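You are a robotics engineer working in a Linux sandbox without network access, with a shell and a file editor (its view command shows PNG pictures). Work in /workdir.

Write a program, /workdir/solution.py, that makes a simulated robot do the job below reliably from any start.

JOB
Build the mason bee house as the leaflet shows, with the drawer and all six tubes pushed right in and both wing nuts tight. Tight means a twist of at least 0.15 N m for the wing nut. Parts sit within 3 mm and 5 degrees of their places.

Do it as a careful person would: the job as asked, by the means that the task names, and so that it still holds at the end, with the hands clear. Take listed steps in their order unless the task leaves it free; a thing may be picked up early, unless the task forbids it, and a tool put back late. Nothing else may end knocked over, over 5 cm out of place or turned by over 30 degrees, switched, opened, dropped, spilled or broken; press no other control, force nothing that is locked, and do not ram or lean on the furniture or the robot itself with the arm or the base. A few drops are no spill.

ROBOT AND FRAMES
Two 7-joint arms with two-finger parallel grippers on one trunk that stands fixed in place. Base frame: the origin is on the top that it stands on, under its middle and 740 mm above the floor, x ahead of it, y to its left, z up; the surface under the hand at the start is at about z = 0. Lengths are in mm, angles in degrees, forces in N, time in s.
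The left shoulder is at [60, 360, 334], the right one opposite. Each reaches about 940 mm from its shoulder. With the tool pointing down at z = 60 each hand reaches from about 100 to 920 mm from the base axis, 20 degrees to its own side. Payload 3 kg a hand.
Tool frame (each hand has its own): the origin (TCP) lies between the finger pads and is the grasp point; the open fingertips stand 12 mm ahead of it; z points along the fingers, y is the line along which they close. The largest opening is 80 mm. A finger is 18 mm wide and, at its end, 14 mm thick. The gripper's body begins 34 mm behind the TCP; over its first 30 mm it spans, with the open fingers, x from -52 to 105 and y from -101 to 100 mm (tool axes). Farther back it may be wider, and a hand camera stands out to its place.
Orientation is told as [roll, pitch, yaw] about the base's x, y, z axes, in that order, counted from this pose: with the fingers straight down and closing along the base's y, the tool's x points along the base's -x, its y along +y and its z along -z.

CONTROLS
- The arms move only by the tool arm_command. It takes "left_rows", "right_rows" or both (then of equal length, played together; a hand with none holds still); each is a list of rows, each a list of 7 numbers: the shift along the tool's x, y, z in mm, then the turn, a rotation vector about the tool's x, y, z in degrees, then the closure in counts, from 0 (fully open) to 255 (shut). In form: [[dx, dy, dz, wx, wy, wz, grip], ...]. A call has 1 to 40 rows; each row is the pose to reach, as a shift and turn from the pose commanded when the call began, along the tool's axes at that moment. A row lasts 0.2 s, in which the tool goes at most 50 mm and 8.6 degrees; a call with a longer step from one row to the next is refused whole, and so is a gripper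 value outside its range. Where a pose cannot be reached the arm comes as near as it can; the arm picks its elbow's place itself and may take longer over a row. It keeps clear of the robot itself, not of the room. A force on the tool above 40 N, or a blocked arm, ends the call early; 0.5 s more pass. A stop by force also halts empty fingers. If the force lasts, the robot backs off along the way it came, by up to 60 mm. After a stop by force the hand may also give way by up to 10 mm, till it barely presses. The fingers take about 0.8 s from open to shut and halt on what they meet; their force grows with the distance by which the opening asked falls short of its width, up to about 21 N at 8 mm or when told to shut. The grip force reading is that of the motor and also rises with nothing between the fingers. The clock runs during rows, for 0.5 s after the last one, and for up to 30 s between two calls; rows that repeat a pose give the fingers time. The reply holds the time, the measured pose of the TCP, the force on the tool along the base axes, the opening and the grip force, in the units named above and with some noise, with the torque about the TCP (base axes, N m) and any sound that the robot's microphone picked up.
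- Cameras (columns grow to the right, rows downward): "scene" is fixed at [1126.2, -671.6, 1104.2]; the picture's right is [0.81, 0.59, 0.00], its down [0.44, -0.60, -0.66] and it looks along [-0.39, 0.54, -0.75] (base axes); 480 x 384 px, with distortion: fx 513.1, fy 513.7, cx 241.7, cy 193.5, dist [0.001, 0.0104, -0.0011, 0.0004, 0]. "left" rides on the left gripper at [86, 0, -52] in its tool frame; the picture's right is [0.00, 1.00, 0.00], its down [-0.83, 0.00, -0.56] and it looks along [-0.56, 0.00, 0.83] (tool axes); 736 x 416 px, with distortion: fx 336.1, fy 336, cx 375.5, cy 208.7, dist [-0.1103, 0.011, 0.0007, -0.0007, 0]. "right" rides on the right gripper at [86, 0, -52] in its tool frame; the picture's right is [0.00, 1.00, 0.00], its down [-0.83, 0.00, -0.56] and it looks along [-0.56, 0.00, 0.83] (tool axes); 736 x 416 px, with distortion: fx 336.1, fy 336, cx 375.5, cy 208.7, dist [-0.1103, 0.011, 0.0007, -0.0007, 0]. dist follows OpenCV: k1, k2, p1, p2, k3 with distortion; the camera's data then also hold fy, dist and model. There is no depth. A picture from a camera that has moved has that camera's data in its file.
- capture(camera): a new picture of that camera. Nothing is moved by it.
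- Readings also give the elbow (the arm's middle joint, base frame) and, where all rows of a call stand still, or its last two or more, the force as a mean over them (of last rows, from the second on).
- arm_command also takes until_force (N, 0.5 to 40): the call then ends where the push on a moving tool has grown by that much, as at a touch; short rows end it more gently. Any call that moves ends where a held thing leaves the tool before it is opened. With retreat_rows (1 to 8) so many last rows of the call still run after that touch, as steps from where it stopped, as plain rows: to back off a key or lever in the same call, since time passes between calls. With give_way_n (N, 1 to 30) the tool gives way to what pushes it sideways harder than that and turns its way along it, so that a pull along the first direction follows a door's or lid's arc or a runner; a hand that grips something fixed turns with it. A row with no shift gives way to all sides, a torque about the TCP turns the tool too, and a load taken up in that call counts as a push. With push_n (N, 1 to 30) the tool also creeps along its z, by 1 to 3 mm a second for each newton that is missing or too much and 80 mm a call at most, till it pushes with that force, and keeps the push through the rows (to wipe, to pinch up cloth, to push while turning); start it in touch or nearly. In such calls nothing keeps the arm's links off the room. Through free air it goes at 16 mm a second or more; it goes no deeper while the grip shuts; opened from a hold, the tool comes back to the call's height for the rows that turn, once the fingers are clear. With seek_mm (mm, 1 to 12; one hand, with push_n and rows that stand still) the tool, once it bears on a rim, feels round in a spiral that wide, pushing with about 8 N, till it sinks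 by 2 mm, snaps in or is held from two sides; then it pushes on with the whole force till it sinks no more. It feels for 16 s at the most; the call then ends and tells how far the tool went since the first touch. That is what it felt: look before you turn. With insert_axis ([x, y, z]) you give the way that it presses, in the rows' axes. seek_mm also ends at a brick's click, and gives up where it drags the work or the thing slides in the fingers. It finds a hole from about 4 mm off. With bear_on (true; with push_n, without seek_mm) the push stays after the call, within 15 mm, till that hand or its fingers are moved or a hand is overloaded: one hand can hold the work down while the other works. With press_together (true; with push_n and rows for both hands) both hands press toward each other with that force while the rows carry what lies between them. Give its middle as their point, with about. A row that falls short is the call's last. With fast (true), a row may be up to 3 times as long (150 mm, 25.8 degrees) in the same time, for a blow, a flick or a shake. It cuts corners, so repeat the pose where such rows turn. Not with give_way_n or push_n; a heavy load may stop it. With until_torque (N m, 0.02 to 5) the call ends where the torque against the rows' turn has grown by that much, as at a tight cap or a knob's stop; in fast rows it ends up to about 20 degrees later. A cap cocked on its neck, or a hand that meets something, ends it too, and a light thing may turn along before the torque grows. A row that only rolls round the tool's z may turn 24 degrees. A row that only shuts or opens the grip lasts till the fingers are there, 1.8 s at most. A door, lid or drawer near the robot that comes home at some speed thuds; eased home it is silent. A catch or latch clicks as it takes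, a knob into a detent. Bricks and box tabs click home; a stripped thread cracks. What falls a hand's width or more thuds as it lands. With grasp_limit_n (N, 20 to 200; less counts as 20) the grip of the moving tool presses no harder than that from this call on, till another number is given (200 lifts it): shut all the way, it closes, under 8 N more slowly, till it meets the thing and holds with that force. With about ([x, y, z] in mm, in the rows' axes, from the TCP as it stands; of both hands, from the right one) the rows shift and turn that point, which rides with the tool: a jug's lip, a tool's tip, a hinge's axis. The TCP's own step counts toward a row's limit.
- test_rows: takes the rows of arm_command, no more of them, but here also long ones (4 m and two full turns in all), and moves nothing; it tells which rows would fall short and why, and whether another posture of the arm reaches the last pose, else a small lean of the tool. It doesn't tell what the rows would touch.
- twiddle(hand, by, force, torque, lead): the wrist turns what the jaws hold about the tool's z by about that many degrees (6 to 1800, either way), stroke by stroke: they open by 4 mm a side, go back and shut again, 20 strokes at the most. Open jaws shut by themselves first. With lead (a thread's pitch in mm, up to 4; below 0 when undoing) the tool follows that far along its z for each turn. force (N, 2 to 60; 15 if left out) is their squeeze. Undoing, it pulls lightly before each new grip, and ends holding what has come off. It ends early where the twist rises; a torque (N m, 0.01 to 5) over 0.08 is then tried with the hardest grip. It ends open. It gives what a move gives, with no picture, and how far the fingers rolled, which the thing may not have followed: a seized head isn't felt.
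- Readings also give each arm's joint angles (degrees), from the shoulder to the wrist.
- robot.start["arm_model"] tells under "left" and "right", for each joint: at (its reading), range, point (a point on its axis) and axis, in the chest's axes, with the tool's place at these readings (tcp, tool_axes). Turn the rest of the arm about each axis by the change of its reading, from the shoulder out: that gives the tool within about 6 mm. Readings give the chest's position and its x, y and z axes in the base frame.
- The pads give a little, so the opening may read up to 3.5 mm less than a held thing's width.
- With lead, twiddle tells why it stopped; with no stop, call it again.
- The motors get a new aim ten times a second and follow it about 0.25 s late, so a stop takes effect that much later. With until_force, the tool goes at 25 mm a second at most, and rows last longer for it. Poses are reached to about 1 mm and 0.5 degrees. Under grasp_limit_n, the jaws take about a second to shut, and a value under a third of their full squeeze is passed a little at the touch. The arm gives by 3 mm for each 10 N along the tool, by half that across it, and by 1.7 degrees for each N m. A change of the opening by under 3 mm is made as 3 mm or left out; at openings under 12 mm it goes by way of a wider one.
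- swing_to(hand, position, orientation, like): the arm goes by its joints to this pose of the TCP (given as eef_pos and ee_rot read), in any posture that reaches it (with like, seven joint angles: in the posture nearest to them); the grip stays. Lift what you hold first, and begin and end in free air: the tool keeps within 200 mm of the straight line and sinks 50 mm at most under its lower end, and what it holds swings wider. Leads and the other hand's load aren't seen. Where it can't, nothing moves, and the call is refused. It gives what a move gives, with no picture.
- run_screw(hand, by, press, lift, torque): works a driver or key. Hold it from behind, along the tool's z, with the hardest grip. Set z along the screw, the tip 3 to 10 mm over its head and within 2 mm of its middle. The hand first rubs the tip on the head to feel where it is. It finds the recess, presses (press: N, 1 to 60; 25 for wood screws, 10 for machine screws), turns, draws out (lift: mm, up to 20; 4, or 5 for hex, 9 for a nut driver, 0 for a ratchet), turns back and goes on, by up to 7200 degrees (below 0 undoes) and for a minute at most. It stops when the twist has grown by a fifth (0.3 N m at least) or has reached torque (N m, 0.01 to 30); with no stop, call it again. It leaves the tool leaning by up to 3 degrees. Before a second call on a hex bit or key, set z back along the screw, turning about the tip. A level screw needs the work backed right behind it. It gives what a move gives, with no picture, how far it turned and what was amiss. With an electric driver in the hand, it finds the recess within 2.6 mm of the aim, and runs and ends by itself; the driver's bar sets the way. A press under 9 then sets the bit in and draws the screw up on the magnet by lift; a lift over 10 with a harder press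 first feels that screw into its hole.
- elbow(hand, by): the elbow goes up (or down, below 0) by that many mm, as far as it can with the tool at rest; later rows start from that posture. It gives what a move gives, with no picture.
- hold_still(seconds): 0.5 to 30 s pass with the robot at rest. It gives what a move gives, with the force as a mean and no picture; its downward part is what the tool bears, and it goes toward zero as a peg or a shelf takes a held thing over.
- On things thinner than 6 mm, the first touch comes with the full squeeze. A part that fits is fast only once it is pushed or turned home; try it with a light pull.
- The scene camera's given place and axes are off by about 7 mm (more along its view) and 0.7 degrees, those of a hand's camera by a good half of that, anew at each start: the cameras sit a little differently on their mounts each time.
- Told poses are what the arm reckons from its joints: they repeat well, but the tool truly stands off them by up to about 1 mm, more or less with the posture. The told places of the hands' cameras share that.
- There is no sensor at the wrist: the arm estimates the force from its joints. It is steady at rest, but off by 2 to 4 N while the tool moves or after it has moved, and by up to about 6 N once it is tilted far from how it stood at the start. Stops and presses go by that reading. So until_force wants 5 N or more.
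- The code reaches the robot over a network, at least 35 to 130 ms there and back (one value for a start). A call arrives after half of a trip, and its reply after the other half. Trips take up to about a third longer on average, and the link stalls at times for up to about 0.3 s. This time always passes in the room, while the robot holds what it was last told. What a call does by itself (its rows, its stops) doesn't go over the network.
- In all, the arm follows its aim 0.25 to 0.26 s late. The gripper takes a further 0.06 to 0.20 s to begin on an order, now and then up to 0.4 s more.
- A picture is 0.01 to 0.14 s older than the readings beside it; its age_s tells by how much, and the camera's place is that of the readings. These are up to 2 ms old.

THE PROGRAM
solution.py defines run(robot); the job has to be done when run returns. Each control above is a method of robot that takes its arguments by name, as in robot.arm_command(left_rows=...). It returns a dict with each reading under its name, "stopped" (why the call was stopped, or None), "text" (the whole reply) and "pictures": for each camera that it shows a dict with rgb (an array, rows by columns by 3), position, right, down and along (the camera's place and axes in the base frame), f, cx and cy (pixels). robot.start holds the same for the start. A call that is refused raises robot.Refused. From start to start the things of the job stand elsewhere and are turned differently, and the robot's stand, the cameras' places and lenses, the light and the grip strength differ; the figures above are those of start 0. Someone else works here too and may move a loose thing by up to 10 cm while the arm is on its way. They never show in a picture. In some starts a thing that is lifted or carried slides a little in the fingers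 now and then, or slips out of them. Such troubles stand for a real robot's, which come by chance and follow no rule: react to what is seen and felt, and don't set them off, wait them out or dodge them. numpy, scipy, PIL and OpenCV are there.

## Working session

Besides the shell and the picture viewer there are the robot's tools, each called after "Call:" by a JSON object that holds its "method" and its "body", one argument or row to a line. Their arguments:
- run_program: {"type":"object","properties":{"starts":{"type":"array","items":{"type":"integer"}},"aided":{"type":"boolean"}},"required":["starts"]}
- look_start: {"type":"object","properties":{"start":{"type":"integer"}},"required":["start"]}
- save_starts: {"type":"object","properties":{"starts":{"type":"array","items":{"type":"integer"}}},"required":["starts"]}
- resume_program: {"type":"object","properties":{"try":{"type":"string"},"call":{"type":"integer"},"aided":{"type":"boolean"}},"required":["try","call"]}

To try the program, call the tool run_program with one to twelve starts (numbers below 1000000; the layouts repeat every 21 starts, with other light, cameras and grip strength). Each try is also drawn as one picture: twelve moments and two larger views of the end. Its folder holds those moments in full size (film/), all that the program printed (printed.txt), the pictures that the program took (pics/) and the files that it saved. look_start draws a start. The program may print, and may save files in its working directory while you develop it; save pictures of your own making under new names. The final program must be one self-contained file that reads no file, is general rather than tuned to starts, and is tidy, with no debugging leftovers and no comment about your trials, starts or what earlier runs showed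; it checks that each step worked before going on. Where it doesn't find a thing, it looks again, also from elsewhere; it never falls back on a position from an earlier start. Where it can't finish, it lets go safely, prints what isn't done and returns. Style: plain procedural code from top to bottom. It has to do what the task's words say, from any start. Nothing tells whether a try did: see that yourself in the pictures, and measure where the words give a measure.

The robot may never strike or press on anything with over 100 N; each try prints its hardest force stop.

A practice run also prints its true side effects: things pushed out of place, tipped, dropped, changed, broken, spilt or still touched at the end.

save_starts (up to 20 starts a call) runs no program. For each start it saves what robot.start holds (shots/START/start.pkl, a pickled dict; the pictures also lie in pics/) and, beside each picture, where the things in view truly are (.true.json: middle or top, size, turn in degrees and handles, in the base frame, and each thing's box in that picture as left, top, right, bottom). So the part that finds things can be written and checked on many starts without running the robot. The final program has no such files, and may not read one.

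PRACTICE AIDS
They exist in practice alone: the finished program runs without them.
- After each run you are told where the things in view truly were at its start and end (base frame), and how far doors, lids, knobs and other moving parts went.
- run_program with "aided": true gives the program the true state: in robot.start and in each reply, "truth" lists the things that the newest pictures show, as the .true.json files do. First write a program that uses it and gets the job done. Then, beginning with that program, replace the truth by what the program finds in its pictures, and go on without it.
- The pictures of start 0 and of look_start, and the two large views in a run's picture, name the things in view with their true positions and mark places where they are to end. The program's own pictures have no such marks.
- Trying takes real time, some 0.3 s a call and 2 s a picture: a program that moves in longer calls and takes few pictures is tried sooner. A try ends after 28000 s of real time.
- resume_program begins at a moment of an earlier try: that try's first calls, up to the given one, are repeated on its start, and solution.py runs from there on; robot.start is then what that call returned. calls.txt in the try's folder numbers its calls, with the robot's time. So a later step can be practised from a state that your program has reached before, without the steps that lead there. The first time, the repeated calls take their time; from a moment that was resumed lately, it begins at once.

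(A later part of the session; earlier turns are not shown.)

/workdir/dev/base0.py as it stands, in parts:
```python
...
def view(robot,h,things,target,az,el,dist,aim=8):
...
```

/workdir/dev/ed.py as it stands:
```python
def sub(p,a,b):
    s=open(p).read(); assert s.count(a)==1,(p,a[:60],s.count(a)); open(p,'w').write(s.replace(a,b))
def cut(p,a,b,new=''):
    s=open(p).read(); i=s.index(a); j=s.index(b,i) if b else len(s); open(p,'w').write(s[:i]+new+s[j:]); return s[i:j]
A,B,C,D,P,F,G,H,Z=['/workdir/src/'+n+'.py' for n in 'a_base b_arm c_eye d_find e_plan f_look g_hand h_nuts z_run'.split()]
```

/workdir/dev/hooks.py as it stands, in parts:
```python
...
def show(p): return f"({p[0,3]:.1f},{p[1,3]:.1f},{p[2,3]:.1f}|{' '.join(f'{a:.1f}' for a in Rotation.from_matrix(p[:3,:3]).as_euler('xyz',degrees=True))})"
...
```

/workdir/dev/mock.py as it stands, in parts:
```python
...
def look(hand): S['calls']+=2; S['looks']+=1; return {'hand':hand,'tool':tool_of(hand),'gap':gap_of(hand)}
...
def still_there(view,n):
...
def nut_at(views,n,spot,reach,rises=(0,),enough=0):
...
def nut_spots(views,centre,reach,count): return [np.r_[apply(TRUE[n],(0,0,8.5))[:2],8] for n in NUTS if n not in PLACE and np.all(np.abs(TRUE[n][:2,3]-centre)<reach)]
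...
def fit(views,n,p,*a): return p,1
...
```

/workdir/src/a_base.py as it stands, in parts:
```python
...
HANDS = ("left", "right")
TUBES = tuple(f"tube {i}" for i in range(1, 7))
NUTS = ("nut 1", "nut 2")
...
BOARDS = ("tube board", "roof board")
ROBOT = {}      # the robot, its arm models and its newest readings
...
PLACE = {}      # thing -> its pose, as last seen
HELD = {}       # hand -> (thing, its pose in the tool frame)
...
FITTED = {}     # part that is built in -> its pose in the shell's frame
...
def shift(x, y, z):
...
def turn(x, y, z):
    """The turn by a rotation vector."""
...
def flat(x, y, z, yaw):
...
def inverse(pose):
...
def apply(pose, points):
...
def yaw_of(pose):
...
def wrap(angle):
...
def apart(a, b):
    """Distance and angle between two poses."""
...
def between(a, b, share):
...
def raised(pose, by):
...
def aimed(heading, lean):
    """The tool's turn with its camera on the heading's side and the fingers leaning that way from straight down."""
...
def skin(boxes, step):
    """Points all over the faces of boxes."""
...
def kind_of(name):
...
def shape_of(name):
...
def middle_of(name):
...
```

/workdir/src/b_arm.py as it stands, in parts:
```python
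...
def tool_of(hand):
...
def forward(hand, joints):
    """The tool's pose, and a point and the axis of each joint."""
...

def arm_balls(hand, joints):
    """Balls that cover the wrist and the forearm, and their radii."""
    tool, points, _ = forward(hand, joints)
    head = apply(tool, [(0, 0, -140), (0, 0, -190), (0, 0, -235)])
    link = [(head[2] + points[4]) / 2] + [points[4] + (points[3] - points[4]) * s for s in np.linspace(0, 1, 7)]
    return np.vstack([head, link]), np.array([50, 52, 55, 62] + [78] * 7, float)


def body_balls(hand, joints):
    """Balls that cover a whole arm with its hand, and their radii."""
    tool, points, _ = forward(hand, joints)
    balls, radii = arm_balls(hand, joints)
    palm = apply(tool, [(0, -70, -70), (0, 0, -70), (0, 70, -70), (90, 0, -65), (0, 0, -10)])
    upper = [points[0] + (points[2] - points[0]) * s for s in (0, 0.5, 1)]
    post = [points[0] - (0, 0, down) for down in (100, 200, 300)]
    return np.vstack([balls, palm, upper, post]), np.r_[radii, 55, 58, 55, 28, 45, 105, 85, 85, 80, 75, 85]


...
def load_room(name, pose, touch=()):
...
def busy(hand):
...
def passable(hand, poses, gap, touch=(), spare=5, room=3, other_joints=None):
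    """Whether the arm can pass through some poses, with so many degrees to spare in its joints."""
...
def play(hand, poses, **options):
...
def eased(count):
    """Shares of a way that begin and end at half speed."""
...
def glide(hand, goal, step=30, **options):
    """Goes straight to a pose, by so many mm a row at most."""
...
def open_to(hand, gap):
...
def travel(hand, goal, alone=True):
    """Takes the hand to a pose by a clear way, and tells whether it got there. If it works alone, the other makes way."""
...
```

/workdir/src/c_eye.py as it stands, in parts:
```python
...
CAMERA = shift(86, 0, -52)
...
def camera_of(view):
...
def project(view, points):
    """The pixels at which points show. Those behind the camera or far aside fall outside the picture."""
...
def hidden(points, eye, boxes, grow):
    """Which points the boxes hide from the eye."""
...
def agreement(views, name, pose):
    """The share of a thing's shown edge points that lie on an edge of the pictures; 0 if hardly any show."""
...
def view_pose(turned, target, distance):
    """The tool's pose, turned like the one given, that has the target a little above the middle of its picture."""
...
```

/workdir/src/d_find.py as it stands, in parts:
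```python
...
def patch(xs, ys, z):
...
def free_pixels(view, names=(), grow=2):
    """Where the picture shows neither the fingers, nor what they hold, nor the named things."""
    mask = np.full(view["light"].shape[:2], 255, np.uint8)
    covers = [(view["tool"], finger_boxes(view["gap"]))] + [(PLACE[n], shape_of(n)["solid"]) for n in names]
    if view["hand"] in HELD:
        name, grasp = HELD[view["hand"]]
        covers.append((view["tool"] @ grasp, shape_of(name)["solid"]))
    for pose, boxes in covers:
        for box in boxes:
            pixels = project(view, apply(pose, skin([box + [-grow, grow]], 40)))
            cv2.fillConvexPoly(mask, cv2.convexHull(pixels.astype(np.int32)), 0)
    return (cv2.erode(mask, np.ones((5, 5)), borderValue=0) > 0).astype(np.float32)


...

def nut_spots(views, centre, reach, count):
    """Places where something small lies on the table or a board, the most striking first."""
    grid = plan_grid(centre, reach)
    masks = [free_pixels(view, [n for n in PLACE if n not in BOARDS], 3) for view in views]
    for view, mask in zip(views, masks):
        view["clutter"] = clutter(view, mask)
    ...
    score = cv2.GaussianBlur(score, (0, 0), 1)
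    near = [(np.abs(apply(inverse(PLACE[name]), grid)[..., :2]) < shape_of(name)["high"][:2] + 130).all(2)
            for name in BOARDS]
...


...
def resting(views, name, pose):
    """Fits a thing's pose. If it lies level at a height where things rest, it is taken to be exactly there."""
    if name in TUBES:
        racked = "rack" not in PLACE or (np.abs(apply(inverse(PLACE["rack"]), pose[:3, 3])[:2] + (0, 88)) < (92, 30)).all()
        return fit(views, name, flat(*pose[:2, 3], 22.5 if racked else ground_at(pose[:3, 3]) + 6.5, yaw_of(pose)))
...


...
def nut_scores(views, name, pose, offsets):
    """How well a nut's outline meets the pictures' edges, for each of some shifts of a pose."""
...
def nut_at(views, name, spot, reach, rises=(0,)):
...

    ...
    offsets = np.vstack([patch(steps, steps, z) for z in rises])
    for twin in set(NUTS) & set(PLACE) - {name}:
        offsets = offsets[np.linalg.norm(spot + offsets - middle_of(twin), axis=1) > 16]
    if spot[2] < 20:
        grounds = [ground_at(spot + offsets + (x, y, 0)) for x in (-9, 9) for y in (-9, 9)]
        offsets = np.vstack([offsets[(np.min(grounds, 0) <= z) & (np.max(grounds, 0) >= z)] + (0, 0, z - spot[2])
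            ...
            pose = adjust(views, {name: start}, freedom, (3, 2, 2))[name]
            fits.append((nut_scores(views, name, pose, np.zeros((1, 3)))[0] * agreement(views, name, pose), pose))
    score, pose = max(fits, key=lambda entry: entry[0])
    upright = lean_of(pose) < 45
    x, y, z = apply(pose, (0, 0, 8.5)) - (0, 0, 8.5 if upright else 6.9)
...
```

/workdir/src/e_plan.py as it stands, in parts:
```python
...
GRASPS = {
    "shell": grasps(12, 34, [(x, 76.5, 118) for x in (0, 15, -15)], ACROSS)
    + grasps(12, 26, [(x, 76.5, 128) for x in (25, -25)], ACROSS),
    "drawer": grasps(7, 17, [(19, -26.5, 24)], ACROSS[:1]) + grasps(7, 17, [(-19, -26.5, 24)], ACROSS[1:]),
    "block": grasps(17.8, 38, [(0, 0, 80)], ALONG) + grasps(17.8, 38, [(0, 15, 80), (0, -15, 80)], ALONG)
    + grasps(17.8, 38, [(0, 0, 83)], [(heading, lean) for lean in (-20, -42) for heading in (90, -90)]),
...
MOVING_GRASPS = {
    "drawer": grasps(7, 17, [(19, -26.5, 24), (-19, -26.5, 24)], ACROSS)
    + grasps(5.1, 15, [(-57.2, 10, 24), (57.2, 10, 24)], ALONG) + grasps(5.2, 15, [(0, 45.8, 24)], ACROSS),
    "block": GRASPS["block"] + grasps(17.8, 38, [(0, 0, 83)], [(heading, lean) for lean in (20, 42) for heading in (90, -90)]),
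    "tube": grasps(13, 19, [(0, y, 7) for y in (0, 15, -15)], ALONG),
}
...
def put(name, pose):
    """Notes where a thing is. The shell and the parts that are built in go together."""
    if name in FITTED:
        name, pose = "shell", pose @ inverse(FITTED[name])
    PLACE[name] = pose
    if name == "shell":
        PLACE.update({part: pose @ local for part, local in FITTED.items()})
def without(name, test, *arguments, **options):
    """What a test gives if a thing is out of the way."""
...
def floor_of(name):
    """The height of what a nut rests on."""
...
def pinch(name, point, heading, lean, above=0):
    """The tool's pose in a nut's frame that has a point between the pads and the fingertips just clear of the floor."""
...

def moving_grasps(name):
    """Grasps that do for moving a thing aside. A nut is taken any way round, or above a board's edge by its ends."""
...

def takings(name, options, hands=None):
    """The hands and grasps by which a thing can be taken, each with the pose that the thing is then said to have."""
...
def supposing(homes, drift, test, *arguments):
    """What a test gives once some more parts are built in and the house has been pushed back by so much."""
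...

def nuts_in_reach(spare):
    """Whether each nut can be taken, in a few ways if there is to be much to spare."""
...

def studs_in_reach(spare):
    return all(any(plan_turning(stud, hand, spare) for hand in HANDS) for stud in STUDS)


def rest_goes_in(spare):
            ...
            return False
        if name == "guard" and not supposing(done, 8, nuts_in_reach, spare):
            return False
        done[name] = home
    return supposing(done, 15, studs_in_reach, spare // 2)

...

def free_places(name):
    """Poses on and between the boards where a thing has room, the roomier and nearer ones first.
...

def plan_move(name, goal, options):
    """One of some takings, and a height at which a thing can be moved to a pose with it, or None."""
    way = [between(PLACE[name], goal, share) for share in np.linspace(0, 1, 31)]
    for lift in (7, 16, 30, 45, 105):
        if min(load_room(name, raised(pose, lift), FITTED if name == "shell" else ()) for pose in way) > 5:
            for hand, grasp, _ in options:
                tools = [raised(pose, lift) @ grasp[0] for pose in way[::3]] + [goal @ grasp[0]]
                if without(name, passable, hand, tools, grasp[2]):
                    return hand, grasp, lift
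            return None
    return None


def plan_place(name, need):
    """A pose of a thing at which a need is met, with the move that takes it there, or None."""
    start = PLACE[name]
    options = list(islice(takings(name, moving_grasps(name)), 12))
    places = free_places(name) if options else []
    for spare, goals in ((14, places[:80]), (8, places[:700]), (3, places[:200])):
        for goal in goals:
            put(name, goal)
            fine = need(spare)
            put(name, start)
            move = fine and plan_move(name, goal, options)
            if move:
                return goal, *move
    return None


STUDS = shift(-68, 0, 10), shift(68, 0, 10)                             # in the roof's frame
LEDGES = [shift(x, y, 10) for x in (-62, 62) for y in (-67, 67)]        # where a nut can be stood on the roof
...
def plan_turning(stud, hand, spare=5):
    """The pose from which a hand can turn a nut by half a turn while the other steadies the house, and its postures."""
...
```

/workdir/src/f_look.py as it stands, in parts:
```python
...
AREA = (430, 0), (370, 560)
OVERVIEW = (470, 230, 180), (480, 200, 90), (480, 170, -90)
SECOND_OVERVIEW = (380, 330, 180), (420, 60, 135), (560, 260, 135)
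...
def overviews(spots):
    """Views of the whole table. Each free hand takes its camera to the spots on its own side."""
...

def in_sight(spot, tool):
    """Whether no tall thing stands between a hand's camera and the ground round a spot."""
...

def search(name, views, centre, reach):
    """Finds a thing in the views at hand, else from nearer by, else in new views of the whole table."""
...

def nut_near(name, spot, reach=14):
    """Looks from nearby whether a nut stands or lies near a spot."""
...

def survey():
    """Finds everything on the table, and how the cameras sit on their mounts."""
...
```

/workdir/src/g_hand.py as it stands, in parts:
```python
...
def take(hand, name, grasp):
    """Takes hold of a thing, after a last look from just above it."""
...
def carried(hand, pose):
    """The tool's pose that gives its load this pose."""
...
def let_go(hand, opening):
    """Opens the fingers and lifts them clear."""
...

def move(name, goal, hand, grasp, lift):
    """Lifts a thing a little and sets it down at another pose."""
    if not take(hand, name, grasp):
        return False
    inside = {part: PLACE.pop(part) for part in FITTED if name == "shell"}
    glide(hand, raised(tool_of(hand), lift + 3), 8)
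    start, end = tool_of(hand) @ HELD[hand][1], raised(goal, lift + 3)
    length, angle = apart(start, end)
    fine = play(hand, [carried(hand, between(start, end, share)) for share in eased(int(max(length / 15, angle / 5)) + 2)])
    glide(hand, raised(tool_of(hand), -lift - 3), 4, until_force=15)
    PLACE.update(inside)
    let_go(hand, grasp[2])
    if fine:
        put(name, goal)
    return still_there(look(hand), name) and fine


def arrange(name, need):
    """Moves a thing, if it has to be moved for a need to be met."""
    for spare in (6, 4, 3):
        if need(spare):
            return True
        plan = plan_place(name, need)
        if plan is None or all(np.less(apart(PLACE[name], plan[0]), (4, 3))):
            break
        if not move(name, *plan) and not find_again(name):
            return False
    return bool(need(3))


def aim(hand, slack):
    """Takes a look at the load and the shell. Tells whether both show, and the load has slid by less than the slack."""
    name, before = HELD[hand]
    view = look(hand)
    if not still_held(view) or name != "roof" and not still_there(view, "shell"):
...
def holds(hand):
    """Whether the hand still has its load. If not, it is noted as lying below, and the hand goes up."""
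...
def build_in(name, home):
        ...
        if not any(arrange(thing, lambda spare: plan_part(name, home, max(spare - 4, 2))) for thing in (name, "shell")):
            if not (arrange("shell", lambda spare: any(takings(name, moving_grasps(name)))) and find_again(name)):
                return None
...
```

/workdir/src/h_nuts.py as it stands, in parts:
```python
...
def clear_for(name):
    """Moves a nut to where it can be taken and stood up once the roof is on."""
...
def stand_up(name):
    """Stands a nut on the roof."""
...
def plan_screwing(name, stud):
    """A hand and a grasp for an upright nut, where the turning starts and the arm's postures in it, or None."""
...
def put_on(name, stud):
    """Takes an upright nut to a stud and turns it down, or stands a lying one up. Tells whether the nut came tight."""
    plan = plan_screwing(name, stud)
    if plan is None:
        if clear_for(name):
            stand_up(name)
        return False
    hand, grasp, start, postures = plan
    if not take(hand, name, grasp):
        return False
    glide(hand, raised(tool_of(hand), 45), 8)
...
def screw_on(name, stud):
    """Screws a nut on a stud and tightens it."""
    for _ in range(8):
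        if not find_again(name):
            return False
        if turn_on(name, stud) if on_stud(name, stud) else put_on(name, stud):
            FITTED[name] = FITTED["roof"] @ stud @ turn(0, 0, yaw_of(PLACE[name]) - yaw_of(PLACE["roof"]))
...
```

View /tmp/a.png

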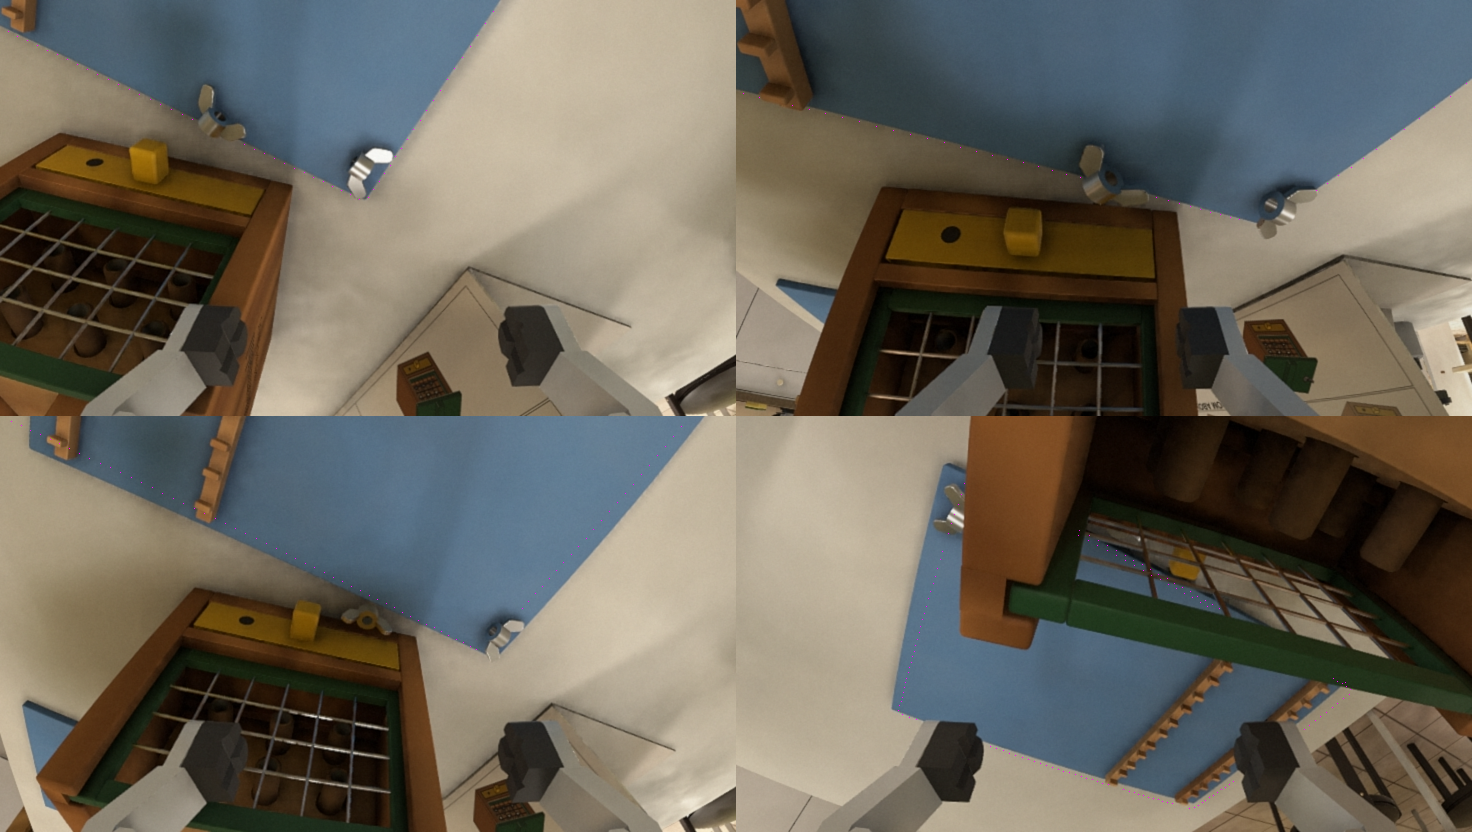

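```bash
cd /workdir && cat > dev/o_drops.py <<'EOF'
import glob,re,os
for d in sorted(glob.glob('/workdir/runs/0*_start*')):
    if not os.path.exists(d+'/full.txt'): continue
    T=open(d+'/full.txt').read().split('\n')
    for k,l in enumerate(T):
        if 'held thing left' in l:
            nxt=[m for m in T[k+1:k+40] if m.startswith('MARK')][:1]; dr=[m for m in T[k+1:k+6] if 'DROPPED' in m][:1]
            prev=[m for m in T[:k] if m.startswith('MARK')][-1:]
            print(os.path.basename(d),l.split('F[')[0][7:],'| after',prev and prev[0].split(' call')[0][5:],'|',dr and dr[0][8:16],'| next',nxt and nxt[0].split(' call')[0][5:],'|',T[-2][:30] if 'MARK' not in T[-2] else '')
EOF
python dev/o_drops.py; ls runs | wc -l
```

```text
033_start42 c276 right [400.1, -450.2, 419.9]  | after survey | [] | next [] | put_back(right) -> False c292
034_start42 c81 left [496.6, 88.3, 300.2]  | after survey | drawer ( | next [] | arrange(shell) -> False c128
036_start46 c150 right [396.6, -259.2, 118.0]  | after drawer | block (3 | next block | tip [ 8.4 11.1  0.4]
036_start47 c85 left [336.8, 13.1, 36.8]  | after survey | [] | next drawer | tip [ 7.9 11.  -1.1]
039_start106 c61 left [579.3, 268.4, 228.5]  | after survey | drawer ( | next [] | put_back(right) -> False c120
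039_start106 c109 left [361.4, 102.2, 83.0]  | after survey | drawer ( | next [] | put_back(right) -> False c120
040_start111 c59 right [507.2, -227.1, 30.3]  | after survey | [] | next drawer | 
040_start111 c960 right [443.3, -174.5, 161.2]  | after nut 1 | [] | next [] | 
040_start123 c647 right [130.4, -206.4, 120.7]  | after drawer | block (1 | next [] | find_again(block) -> True c692
042_start135 c486 right [693.9, -227.4, 53.1]  | after tube 4 | tube 5 ( | next tube 5 | find_again(nut 2) -> False c11
042_start138 c530 left [554.3, 407.8, 121.8]  | after tube 6 | guard (5 | next guard | arrange(nut 2) -> False c1021
042_start138 c623 right [528.3, -62.4, 41.3]  | after guard | [] | next roof | arrange(nut 2) -> False c1021
042_start138 c676 left [441.6, 285.0, 63.3]  | after guard | roof (44 | next roof | arrange(nut 2) -> False c1021
042_start138 c758 right [373.0, -195.9, 65.4]  | after roof | nut 1 (3 | next [] | arrange(nut 2) -> False c1021
042_start139 c194 right [432.7, -263.7, 117.5]  | after drawer | block (4 | next block | 
042_start140 c148 right [411.8, -189.9, 117.4]  | after drawer | block (4 | next block | arrange(nut 2) -> False c1408
042_start140 c941 right [410.7, -37.2, 254.2]  | after nut 1 | nut 2 (4 | next [] | arrange(nut 2) -> False c1408
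042_start143 c151 right [421.3, -230.2, 115.4]  | after drawer | block (4 | next block | 
89
```

```bash
cd /workdir && cp -r src /tmp/src_bak7 && cat > /tmp/e1.py <<'EOF'
exec(open('/workdir/dev/ed.py').read())
cut(B,'def arm_balls','def body_balls','''def arm_balls(hand, joints):
    """Balls that cover the wrist and the forearm with the bulge on its one side, and their radii."""
    tool, points, axes = forward(hand, joints)
    head = apply(tool, [(0, 0, -140), (0, 0, -190), (0, 0, -235)])
    link = [(head[2] + points[4]) / 2] + [points[4] + (points[3] - points[4]) * s for s in np.linspace(0, 1, 7)]
    bulge = [link[1] + 75 * axes[5], link[2] + 60 * axes[5]]
    return np.vstack([head, link, bulge]), np.array([50, 52, 55, 62] + [78] * 7 + [53] * 2, float)


''')
sub(D,'''            pixels = project(view, apply(pose, skin([box + [-grow, grow]], 40)))
            cv2.fillConvexPoly(mask, cv2.convexHull(pixels.astype(np.int32)), 0)
''','''            points = apply(pose, skin([box + [-grow, grow]], 40))
            points = points[apply(inverse(camera_of(view)), points)[:, 2] > 10]
            if len(points):
                cv2.fillConvexPoly(mask, cv2.convexHull(project(view, points).astype(np.int32)), 0)
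''')
sub(D,'''def nut_spots(views, centre, reach, count):
    """Places where something small lies on the table or a board, the most striking first."""''','''def nut_spots(views, centre, reach, count, margin):
    """Places where something small lies on a board or within a margin of one, the most striking first."""''')
sub(D,'[:2] + 130).all(2)','[:2] + margin).all(2)')
sub(D,'''    for twin in set(NUTS) & set(PLACE) - {name}:
        offsets = offsets[np.linalg.norm(spot + offsets - middle_of(twin), axis=1) > 16]
    if spot[2] < 20:
''','''    twins = [middle_of(twin) for twin in NUTS if twin != name and twin in PLACE]
    for twin in twins:
        offsets = offsets[np.linalg.norm(spot + offsets - twin, axis=1) > 16]
    if spot[2] < 20 and len(views) > 1:
''')
sub(D,'''            fits.append((nut_scores(views, name, pose, np.zeros((1, 3)))[0] * agreement(views, name, pose), pose))
    score, pose = max(fits, key=lambda entry: entry[0])
''','''            if all(np.linalg.norm(apply(pose, (0, 0, 8.5)) - twin) > 13 for twin in twins):
                fits.append((nut_scores(views, name, pose, np.zeros((1, 3)))[0] * agreement(views, name, pose), pose))
    score, pose = max(fits, key=lambda entry: entry[0], default=(0, np.eye(4)))
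''')
cut(F,'def in_sight','def search','''def in_sight(spot, tool, width):
    """Whether no tall thing stands between a hand's camera and a square of some width round a spot."""
    points = spot + patch((-0.5, 0.5), (-0.5, 0.5), 0) * width
    eye = (tool @ CAMERA)[:3, 3]
    return not any(hidden(apply(inverse(PLACE[n]), points), apply(inverse(PLACE[n]), eye), shape_of(n)["solid"], 0).any()
                   for n in ("shell", "roof", "block", "guard", "leaflet") if n in PLACE)


def views_round(spot, distance=380, count=3):
    """Views of a spot from several sides, taken by a free hand. Beside a wall, only the spot itself need show."""
    views = []
    for width in (30, 0):
        for hand in sorted(HANDS, key=lambda h: np.linalg.norm(ROBOT[h]["points"][0] - spot)):
            if busy(hand) or len(views) > 1:
                continue
            open_to(hand, 80)
            for farther, lean in ((0, 0), (40, -15), (110, -25)):
                for heading in (180, 60, -60, 120, -120, 0):
                    pose = view_pose(aimed(heading, lean), spot, distance + farther)
                    if (len(views) < count and all(apart(pose, view["tool"])[1] > 50 for view in views)
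                            and in_sight(spot, pose, width) and passable(hand, [pose], 80, room=15) and travel(hand, pose)):
                        views.append(look(hand))
    return views


''')
cut(F,'def nut_near','def survey','''def check_boards(views):
    """Notes where the boards lie now, as far as the views show them. They are loose, and a finger can drag them."""
    for name in BOARDS if views else ():
        pose, score = fit(views, name, PLACE[name], reaches=(16, 12, 8, 5, 3, 2, 2))
        if score > 0.85 and apart(pose, PLACE[name])[0] > 2.5:
            PLACE[name] = pose
    PLACE["rack"] = PLACE["tube board"]


def nut_near(name, spot, reach=14):
    """Looks from nearby whether a nut stands or lies near a spot."""
    views = views_round(spot + (0, 0, 8), 190, 2)
    check_boards(views)
    return bool(views) and nut_at(views, name, spot, reach, (0, 4, 8) if spot[2] > 20 and reach < 50 else (0,))


def nut_among(name, views, centre, reach, count=3, margin=130):
    """Looks for a nut at the most striking spots in some views."""
    check_boards(views)
    return bool(views) and any(nut_near(name, spot) for spot in nut_spots(views, centre, reach, count, margin))


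def find_again(name):
    """Looks for a thing where it last was, then farther and farther away."""
    if name not in NUTS:
        return search(name, [], middle_of(name)[:2], None)
    if name in PLACE:
        spot = np.r_[middle_of(name)[:2], floor_of(name)]
        del PLACE[name]
        if nut_near(name, spot, 25) or spot[2] < 20 and nut_among(name, views_round(spot), spot[:2], (170, 170)):
            return True
    if "roof" in FITTED and nut_near(name, apply(PLACE["roof"], (0, 0, 10)), 100):
        return True
    return (nut_among(name, overviews(OVERVIEW + SECOND_OVERVIEW), *AREA, 4)
            or any(nut_among(name, views_round(middle_of("shell") + apply(turn(0, 0, way), (130, 0, -70))),
                             middle_of("shell")[:2], (220, 220), 2) for way in range(0, 360, 90))
            or nut_among(name, overviews(OVERVIEW + SECOND_OVERVIEW), *AREA, 10, 300))


''')
cut(P,'def moving_grasps','def takings','''def nut_pinches(name, turns, stances):
    """Grasps round a nut's middle, turned by some angles from its wings. A stance is height, lean and shift."""
    middle, yaw = apply(PLACE[name], (0, 0, 7.5)), yaw_of(PLACE[name])
    return [(pinch(name, apply(flat(*middle, yaw + angle), (aside + lean / 8, 0, 0)), yaw + angle, lean, above),
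             12, 42 if angle % 180 else 30) for above, lean, aside in stances for angle in turns]


def moving_grasps(name):
    """Grasps that do for moving a thing aside."""
    if name not in NUTS:
        return MOVING_GRASPS.get(kind_of(name), GRASPS[kind_of(name)])
    return nut_pinches(name, (0, 180, 90, -90, 105, -75, 75, -105), ((0, 0, 0), (0, -22, 0), (0, 0, 5), (0, 0, -5)))


def rough_grasps(name):
    """Grasps that may get a nut out of a cramped spot, though it turns in them or they take it above a board's edge."""
    stances = [(above, lean, aside) for above, aside in ((0, 0), (0, 5), (0, -5), (8, 0)) for lean in (0, -25, 25, 45)]
    return nut_pinches(name, sorted(range(0, 360, 15), key=lambda angle: abs(wrap(4 * angle))), stances)


''')
cut(P,'def nuts_in_reach','def studs_in_reach','''def in_reach(name, spare):
    """Whether a thing can be taken, in a few ways if there is to be much to spare."""
    return len(list(islice(takings(name, moving_grasps(name)), spare // 3))) == spare // 3


''')
sub(P,'''        if name == "guard" and not supposing(done, 8, nuts_in_reach, spare):''','''        if name == "guard" and not all(supposing(done, 8, in_reach, nut, spare) for nut in NUTS if nut in PLACE):''')
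sub(P,'''def free_places(name):''','''def house_room(step):
    """The room round the roofed house after a shift."""
    return min(load_room(part, step @ PLACE[part], ("shell", *FITTED)) for part in ("shell", "drawer", "roof"))


def slides():
    """The poses of the roof to which the whole house can be slid, short of the table's edge, the nearer ones first."""
    least, found = np.clip(house_room(np.eye(4)) - 1, 0.5, 6), []
    for way in range(0, 360, 20):
        for twist in (0, 0.25, -0.25):
            for length in range(12, 160, 12):
                goal = shift(*apply(turn(0, 0, way), (length, 0, 0))) @ PLACE["roof"] @ turn(0, 0, twist * length)
                if house_room(goal @ inverse(PLACE["roof"])) < least or (inverse(PLACE["tube board"]) @ goal)[1, 3] < -50:
                    break
                found.append((length * (1 + abs(twist)), goal))
    return [goal for _, goal in sorted(found, key=lambda entry: entry[0])]


def free_places(name):''')
sub(P,'''    if name in TUBES:
        empty =''','''    if name in FITTED:
        return slides()
    if name in TUBES:
        empty =''')
cut(P,'def plan_move','STUDS =','''def plan_move(name, goal, options):
    """One of some takings, and a height at which a thing can be moved to a pose with it, or None."""
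    way = [between(PLACE[name], goal, share) for share in np.linspace(0, 1, 31)]
    for lift in (0,) if name in FITTED else (10, 19, 33, 48, 108):
        if not lift or min(load_room(name, raised(pose, lift - 3), FITTED if name == "shell" else ()) for pose in way) > 5:
            for hand, grasp, _ in options:
                tools = [raised(pose, max(lift - 3, 0)) @ grasp[0] for pose in way[::3]] + [goal @ grasp[0]]
                if without(name, passable, hand, tools, grasp[2]):
                    return hand, grasp, lift
            return None
    return None


def plan_place(name, need, grips):
    """A pose of a thing at which a need is met, with the move by one of some grasps that takes it there, or None."""
    start = PLACE[name]
    options = list(islice(takings(name, grips), 12))
    places = free_places(name) if options else []
    for spare, goals in ((14, places[:80]), (8, places[:700]), (3, places[:200])):
        for goal in goals:
            put(name, goal)
            fine = need(spare)
            put(name, start)
            move = fine and plan_move(name, goal, options)
            if move:
                return goal, *move
    return None


''')
cut(G,'def move(','def aim(','''def move(name, goal, hand, grasp, lift):
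    """Lifts a thing a little, or not at all, and sets it down at another pose."""
    if not take(hand, name, grasp):
        return False
    inside = {part: PLACE.pop(part) for part in FITTED if name == "shell"}
    glide(hand, raised(tool_of(hand), lift), 8)
    start, end = tool_of(hand) @ HELD[hand][1], raised(goal, lift)
    length, angle = apart(start, end)
    shares = eased(int(max(length / (15 if lift else 5), angle / 5)) + 2)
    fine = holds(hand) and play(hand, [carried(hand, between(start, end, share)) for share in shares])
    if holds(hand):
        glide(hand, raised(tool_of(hand), -lift), 4, until_force=15)
        let_go(hand, grasp[2])
    PLACE.update(inside)
    put(name, goal if fine else PLACE[name])
    return still_there(look(hand), name) and fine


def arrange(name, need):
    """Moves a thing, if it has to be moved for a need to be met. A nut in a cramped spot is first got into the open."""
    for spare in (6, 4, 3):
        if need(spare):
            return True
        plan = plan_place(name, need, moving_grasps(name))
        if plan is None and name in NUTS:
            plan = plan_place(name, lambda more: in_reach(name, more + 9), rough_grasps(name))
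        if plan is None or all(np.less(apart(PLACE[name], plan[0]), (4, 3))):
            break
        if not move(name, *plan) and not find_again(name):
            return False
    return bool(need(3))


''')
sub(G,'lambda spare: any(takings(name, moving_grasps(name)))) and find_again','lambda spare: in_reach(name, spare)) and find_again')
sub(H,'''    plan = plan_screwing(name, stud)
    if plan is None:
        if clear_for(name):
            stand_up(name)
        return False
''','''    plan = plan_screwing(name, stud)
    if plan is None:
        if clear_for(name):
            stand_up(name)
        elif name in PLACE:
            arrange("roof", lambda spare: in_reach(name, spare))
        return False
''')
sub(H,'''    for _ in range(8):
        if not find_again(name):
            return False
''','''    for _ in range(9):
        if not find_again(name):
            return False
        if floor_of(name) > 20 and not stud_in_reach(stud, 2):
            arrange("roof", lambda spare: stud_in_reach(stud, spare // 2))
            continue
''')
sub(P,'''def studs_in_reach(spare):
    return all(any(plan_turning(stud, hand, spare) for hand in HANDS) for stud in STUDS)
''','''def stud_in_reach(stud, spare):
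    return any(plan_turning(stud, hand, spare) for hand in HANDS)
''')
sub(P,'''    return supposing(done, 15, studs_in_reach, spare // 2)''','''    return all(supposing(done, 15, stud_in_reach, stud, spare // 2) for stud in STUDS)''')
EOF
python /tmp/e1.py; grep -n "plan_place\|nut_spots\|studs_in_reach\|nuts_in_reach\|in_sight\|nut_among" dev/*.py src/*.py | grep -v "^dev/o_" | cut -c1-160; cat dev/mock.py | head -n 150
```

```text
dev/main.py:24:_plan_place=plan_place
dev/main.py:25:def plan_place(name,need):
dev/main.py:26:    t=time.process_time(); r=_plan_place(name,need); print(f"plan_place {name} {show(PLACE[name])} ->",r and f"{show(r[0])} {r[1]} lift {r[3]}",'
dev/mock.py:123:def nut_spots(views,centre,reach,count): return [np.r_[apply(TRUE[n],(0,0,8.5))[:2],8] for n in NUTS if n not in PLACE and np.all(np.abs(TRUE[n]
dev/mock.py:147:        if name=='plan_place': note(f"{txt}{r and xy(r[0])}{'%.0fs'%t if t>8 else ''}")
dev/mock.py:157:for n in FAILS+('plan_place','put_back','steady','stand_up','back_up','release','let_go','front_view','views_round','overviews'): 
src/d_find.py:151:def nut_spots(views, centre, reach, count, margin):
src/e_plan.py:320:def plan_place(name, need, grips):
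src/f_look.py:27:def in_sight(spot, tool, width):
src/f_look.py:47:                            and in_sight(spot, pose, width) and passable(hand, [pose], 80, room=15) and travel(hand, pose)):
src/f_look.py:79:def nut_among(name, views, centre, reach, count=3, margin=130):
src/f_look.py:82:    return bool(views) and any(nut_near(name, spot) for spot in nut_spots(views, centre, reach, count, margin))
src/f_look.py:92:        if nut_near(name, spot, 25) or spot[2] < 20 and nut_among(name, views_round(spot), spot[:2], (170, 170)):
src/f_look.py:96:    return (nut_among(name, overviews(OVERVIEW + SECOND_OVERVIEW), *AREA, 4)
src/f_look.py:97:            or any(nut_among(name, views_round(middle_of("shell") + apply(turn(0, 0, way), (130, 0, -70))),
src/f_look.py:99:            or nut_among(name, overviews(OVERVIEW + SECOND_OVERVIEW), *AREA, 10, 300))
src/f_look.py:123:        nut_among(name, views, *AREA)
src/g_hand.py:67:        plan = plan_place(name, need, moving_grasps(name))
src/g_hand.py:69:            plan = plan_place(name, lambda more: in_reach(name, more + 9), rough_grasps(name))
"""Kinematic mock: python dev/mock.py EVENTS START...   (start = layout + 21*seed; EVENTS: letters m(over) s(lip) x(miss) or -)"""
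import os; os.environ['OMP_NUM_THREADS']=os.environ['OPENBLAS_NUM_THREADS']='1'
exec(open('/workdir/dev/lib.py').read())
import traceback,signal
def late(*a): raise TimeoutError
signal.signal(signal.SIGALRM,late)
cv2.setNumThreads(1)
EV=sys.argv[1]; V=os.environ.get('V')
TRUE={}; IN={}; TH={}; Q={}; GAP={}; S={}; NOTES=[]
def xy(p): return f"({p[0,3]:.0f},{p[1,3]:.0f},{yaw_of(p):.0f})"
def note(t):
    if V: print('   ',S['calls'],t)
    if not NOTES or NOTES[-1]!=t: NOTES.append(t)
def sync():
    for n,l in IN.items(): TRUE[n]=TRUE['shell']@l
    for h,(n,g) in TH.items(): TRUE[n]=forward(h,Q[h])[0]@g
def readings(stop=None):
    r={'stopped':stop,'time_s':0}
    for h in HANDS:
        p=forward(h,Q[h])[0]
        r[h+'_eef_pos']=p[:3,3].tolist(); r[h+'_ee_rot']=Rotation.from_matrix((p@inverse(DOWN))[:3,:3]).as_euler('xyz',degrees=True).tolist()
        r[h+'_joint angles']=Q[h].tolist(); r[h+'_finger_gap']=GAP[h]; r[h+'_wrist_torque']=[0,0,0]
    return r
def watch(h):
    sync(); keep=dict(PLACE); PLACE.clear(); PLACE.update(TRUE)
    if h in TH:
        n=TH[h][0]; PLACE.pop(n)
        if n=='shell':
            for k in IN: PLACE.pop(k)
    t=forward(h,Q[h])[0]; who=S.get('doing')
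    d=distances(apply(t,HAND_SKIN)).min()
    if d<1.5 and (who!='push_in' or S.get('free')): note(f'!body {h} {who}')
    if arm_room(h,Q[h],Q[other(h)])<-14: note(f'!arm {h} {who}')
    if S.get('free'):
        if distances(apply(t,skin(finger_boxes(GAP[h]),10))).min()<0.3: note(f'!fingers {h} {who}')
        if h in TH and distances(apply(t@TH[h][1],shape_of(TH[h][0])['skin'])).min()<0.5: note(f'!load {h} {who}')
    PLACE.clear(); PLACE.update(keep)
def free_spot(n,p):
    keep=dict(PLACE); PLACE.clear(); PLACE.update(TRUE); pts=apply(p,shape_of(n)['skin'])
    g=ground_at(pts); ok=g.min()==g.max() and distances(pts,(n,*BOARDS,*(IN if n=='shell' else ()))).min()>3 and np.abs(apply(inverse(TRUE['tube board']),pts)[:,1]+10).max()<175
    z=g.max(); PLACE.clear(); PLACE.update(keep); return ok,z
def drop(n,p,far,rng):
    for k in range(200):
        a=rng.uniform(0,6.3); r=rng.uniform(0,far+k/3); st=LYING if n in NUTS else shift(0,0,6.5) if n in TUBES else np.eye(4)
        q=flat(p[0,3]+r*np.cos(a),p[1,3]+r*np.sin(a),0,yaw_of(p)+rng.uniform(-25,25))@st
        ok,z=free_spot(n,q)
        if ok: TRUE[n]=raised(q,z); sync(); note(f'*{n} to {xy(TRUE[n])}'); return True
def pushing(h):
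    e=apply(inverse(TRUE['shell'])@forward(h,Q[h])[0],FINGER_EDGE[:3,3])
    for n in list(IN):
        if kind_of(n) in PUSHES:
            pt=apply(IN[n],PUSHES[kind_of(n)][0]); d=e[1]-pt[1]
            if np.hypot(*(e-pt)[[0,2]])<8 and 0<d<10:
                home=(HOMES['drawer'] if n=='drawer' else BLOCK_HOME@TUBE_HOMES[TUBES.index(n)])[1,3]-(11 if n==S['snug'] and not HOLDING else 0)
                go=np.clip(home-IN[n][1,3],0,d); IN[n]=shift(0,go,0)@IN[n]
                k=(d-go)*(0.2 if HOLDING else 1.3)
                TRUE['shell']=TRUE['shell']@flat(0,k,0,k*e[0]/34*0.25)
                if HOLDING and d>go: return True
class Mock:
    class Refused(Exception): pass
    def event(s,h):
        S['calls']+=1; rng=S['rng']
        if 'm' in EV and S['calls']>45 and S.get('free') and rng.random()<0.008:
            n=rng.choice([n for n in ('shell','drawer','block','roof',*NUTS) if n not in IN and all(n!=k for k,_ in TH.values())] or ['shell'])
            if not HOLDING and (n!='shell' or not IN): drop(n,TRUE[n],100,rng)
        if 's' in EV and h in TH and TH[h][0] not in ('shell','guard') and S.get('free') and rng.random()<0.04:
            n,_=TH.pop(h); GAP[h]=0
            assert drop(n,TRUE[n],40,rng); return 'left the tool'
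    def hold_still(s,seconds): S['calls']+=1; return readings()
    def swing_to(s,hand,position,orientation,like):
        p=shift(*position); p[:3,:3]=Rotation.from_euler('xyz',orientation,degrees=True).as_matrix(); p=p@DOWN
        b=solve(hand,p,np.array(like),0); a=Q[hand]
        if b is None: raise s.Refused()
        stops=np.linspace(a,b,int(np.abs(b-a).max()/4)+3); T=np.array([forward(hand,j)[0][:3,3] for j in stops])
        u=T[-1]-T[0]; k=np.clip((T-T[0])@u/max(u@u,1e-9),0,1)
        if np.linalg.norm(T-T[0]-k[:,None]*u,axis=1).max()>200 or T[:,2].min()<min(T[0,2],T[-1,2])-50: note('refused'); raise s.Refused()
        for j in stops: Q[hand]=j; watch(hand)
        return readings(s.event(hand))
    def arm_command(s,left_rows=None,right_rows=None,about=None,**o):
        h='left' if left_rows else 'right'; base=forward(h,Q[h])[0]; last=np.eye(4)
        for r in left_rows or right_rows:
            st=shift(*r[:3])@turn(*r[3:6]); d,a=apart(last,st); last=st
            if d>50 or a>(24 if not np.any(np.round(r[:2]+r[3:5],6)) else 8.6): note(f'!row too long {d:.0f} {a:.0f}'); raise s.Refused()
            if d>0 or a>0:
                j=solve(h,base@st,Q[h],0)
                if j is None:
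                    if 'until_force' not in o or S.get('doing')!='push_in': note(f'short {h} {S.get("doing")}')
                    break
                if 'until_force' in o and h in TH and S.get('doing') in('move','put_back') and apply(base@st@TH[h][1],shape_of(TH[h][0])['skin'])[:,2].min()<-1: return readings('force')
                if 'until_force' in o and S.get('doing')=='take' and (base@st)[2,3]<S['floor']: return readings('force')
                Q[h]=j; watch(h)
                if GAP[h]==0 and 'until_force' in o and pushing(h): return readings('force')
            g=80*(1-r[6]/255)
            if r[6]==255 and GAP[h]>1 and h not in TH and S.get('target') and apart(TRUE[S['target'][0]],PLACE[S['target'][0]])[0]<4:
                n,w=S['target']; IN.pop(n,None); TRUE[n]=PLACE[n]; TH[h]=n,inverse(forward(h,Q[h])[0])@TRUE[n]; GAP[h]=w
            elif h in TH and r[6]<255:
                sync(); n,_=TH.pop(h); GAP[h]=g; l=inverse(TRUE['shell'])@TRUE[n]
                if n!='shell' and S.get('doing') not in ('put_back','move') and abs(l[0,3])<90 and abs(l[1,3])<110 and l[2,3]>9: IN[n]=l
            elif h not in TH: GAP[h]=g
        sync(); return readings(s.event(h))
def look(hand): S['calls']+=2; S['looks']+=1; return {'hand':hand,'tool':tool_of(hand),'gap':gap_of(hand)}
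def noisy(p): r=S['rng'].normal(0,0.25,3); return shift(r[0],r[1],0)@p
def same(n):
    t=TRUE[n]
    if n in TUBES and n in PLACE and t[:3,1]@PLACE[n][:3,1]<0: TRUE[n]=t=t@turn(0,0,180)
    return t
def still_there(view,n):
    if n in TH.get('left',())[:1]+TH.get('right',())[:1]: return False
    d,a=apart(same(n),PLACE[n])
    if d<(5 if n in NUTS else 24) and a<9: put(n,noisy(TRUE[n])); return True
    note(f'lost {n}'); return False
def still_held(view,freedom=None):
    h=view['hand']
    if h in TH: HELD[h]=TH[h]
    return h in TH
def find(views,n,centre,reach):
    if views and np.all(np.abs(apply(TRUE[n],shape_of(n)['middle'])[:2]-centre)<reach): put(n,noisy(TRUE[n])); return True
    return False
def nut_at(views,n,spot,reach,rises=(0,),enough=0):
    ok=np.abs(apply(TRUE[n],(0,0,8.5))[:2]-spot[:2]).max()<reach+2
    if ok: put(n,noisy(TRUE[n]))
    return ok
def nut_spots(views,centre,reach,count): return [np.r_[apply(TRUE[n],(0,0,8.5))[:2],8] for n in NUTS if n not in PLACE and np.all(np.abs(TRUE[n][:2,3]-centre)<reach)]
def candidates(views,n,*a): return [(TRUE[n],1)]
def adjust(views,poses,*a,**k): return dict(poses)
def fit(views,n,p,*a): return p,1
def table_tint(v): return 0
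def short_of_home(view,n,home):
    PLACE[n]=TRUE[n]; return (TRUE['shell']@home)[:3,3]@(TRUE['shell'][:3,:3]@way_in(n))-TRUE[n][:3,3]@(TRUE['shell'][:3,:3]@way_in(n)) if n in IN else None
def stroke(hand,start,twists):
    roll(hand,180); S['strokes']+=1
    if S['strokes']%3==0:
        for n in NUTS:
            if n in IN: IN[n][2,3]=146.5
        sync(); return True
def tag(name,**kw):
    f=globals()[name]
    def g(*a,**k):
        old={x:S.get(x) for x in ('doing','free','target')}
        if name=='travel': S['free']=True
        else: S['doing']=name
        if name=='take': S['target']=a[1],a[2][1]; S['floor']=(PLACE[a[1]]@a[2][0])[2,3]-1
        if name=='enter' and 'x' in EV and S['rng'].random()<0.15:
            settle(a[0],carried(a[0],on_way(a[1],a[2],0))); TRUE['shell']=TRUE['shell']@flat(0,6*bool(way_in(a[1])[1]),0,S['rng'].normal(0,1.5)); sync(); aim(a[0],7); r=False; S.update(old); return r
        t=time.process_time(); r=f(*a,**k); t=time.process_time()-t; S.update(old)
        txt=f"{name}({','.join(x for x in a if isinstance(x,str))})"
        if name=='plan_place': note(f"{txt}{r and xy(r[0])}{'%.0fs'%t if t>8 else ''}")
        elif name in FAILS and (r is None or isinstance(r,(bool,np.bool_)) and not r):
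            note(f"{txt} failed"+(f" in {old['doing']}" if name=='travel' else ''))
            if name=='travel' and V:
```

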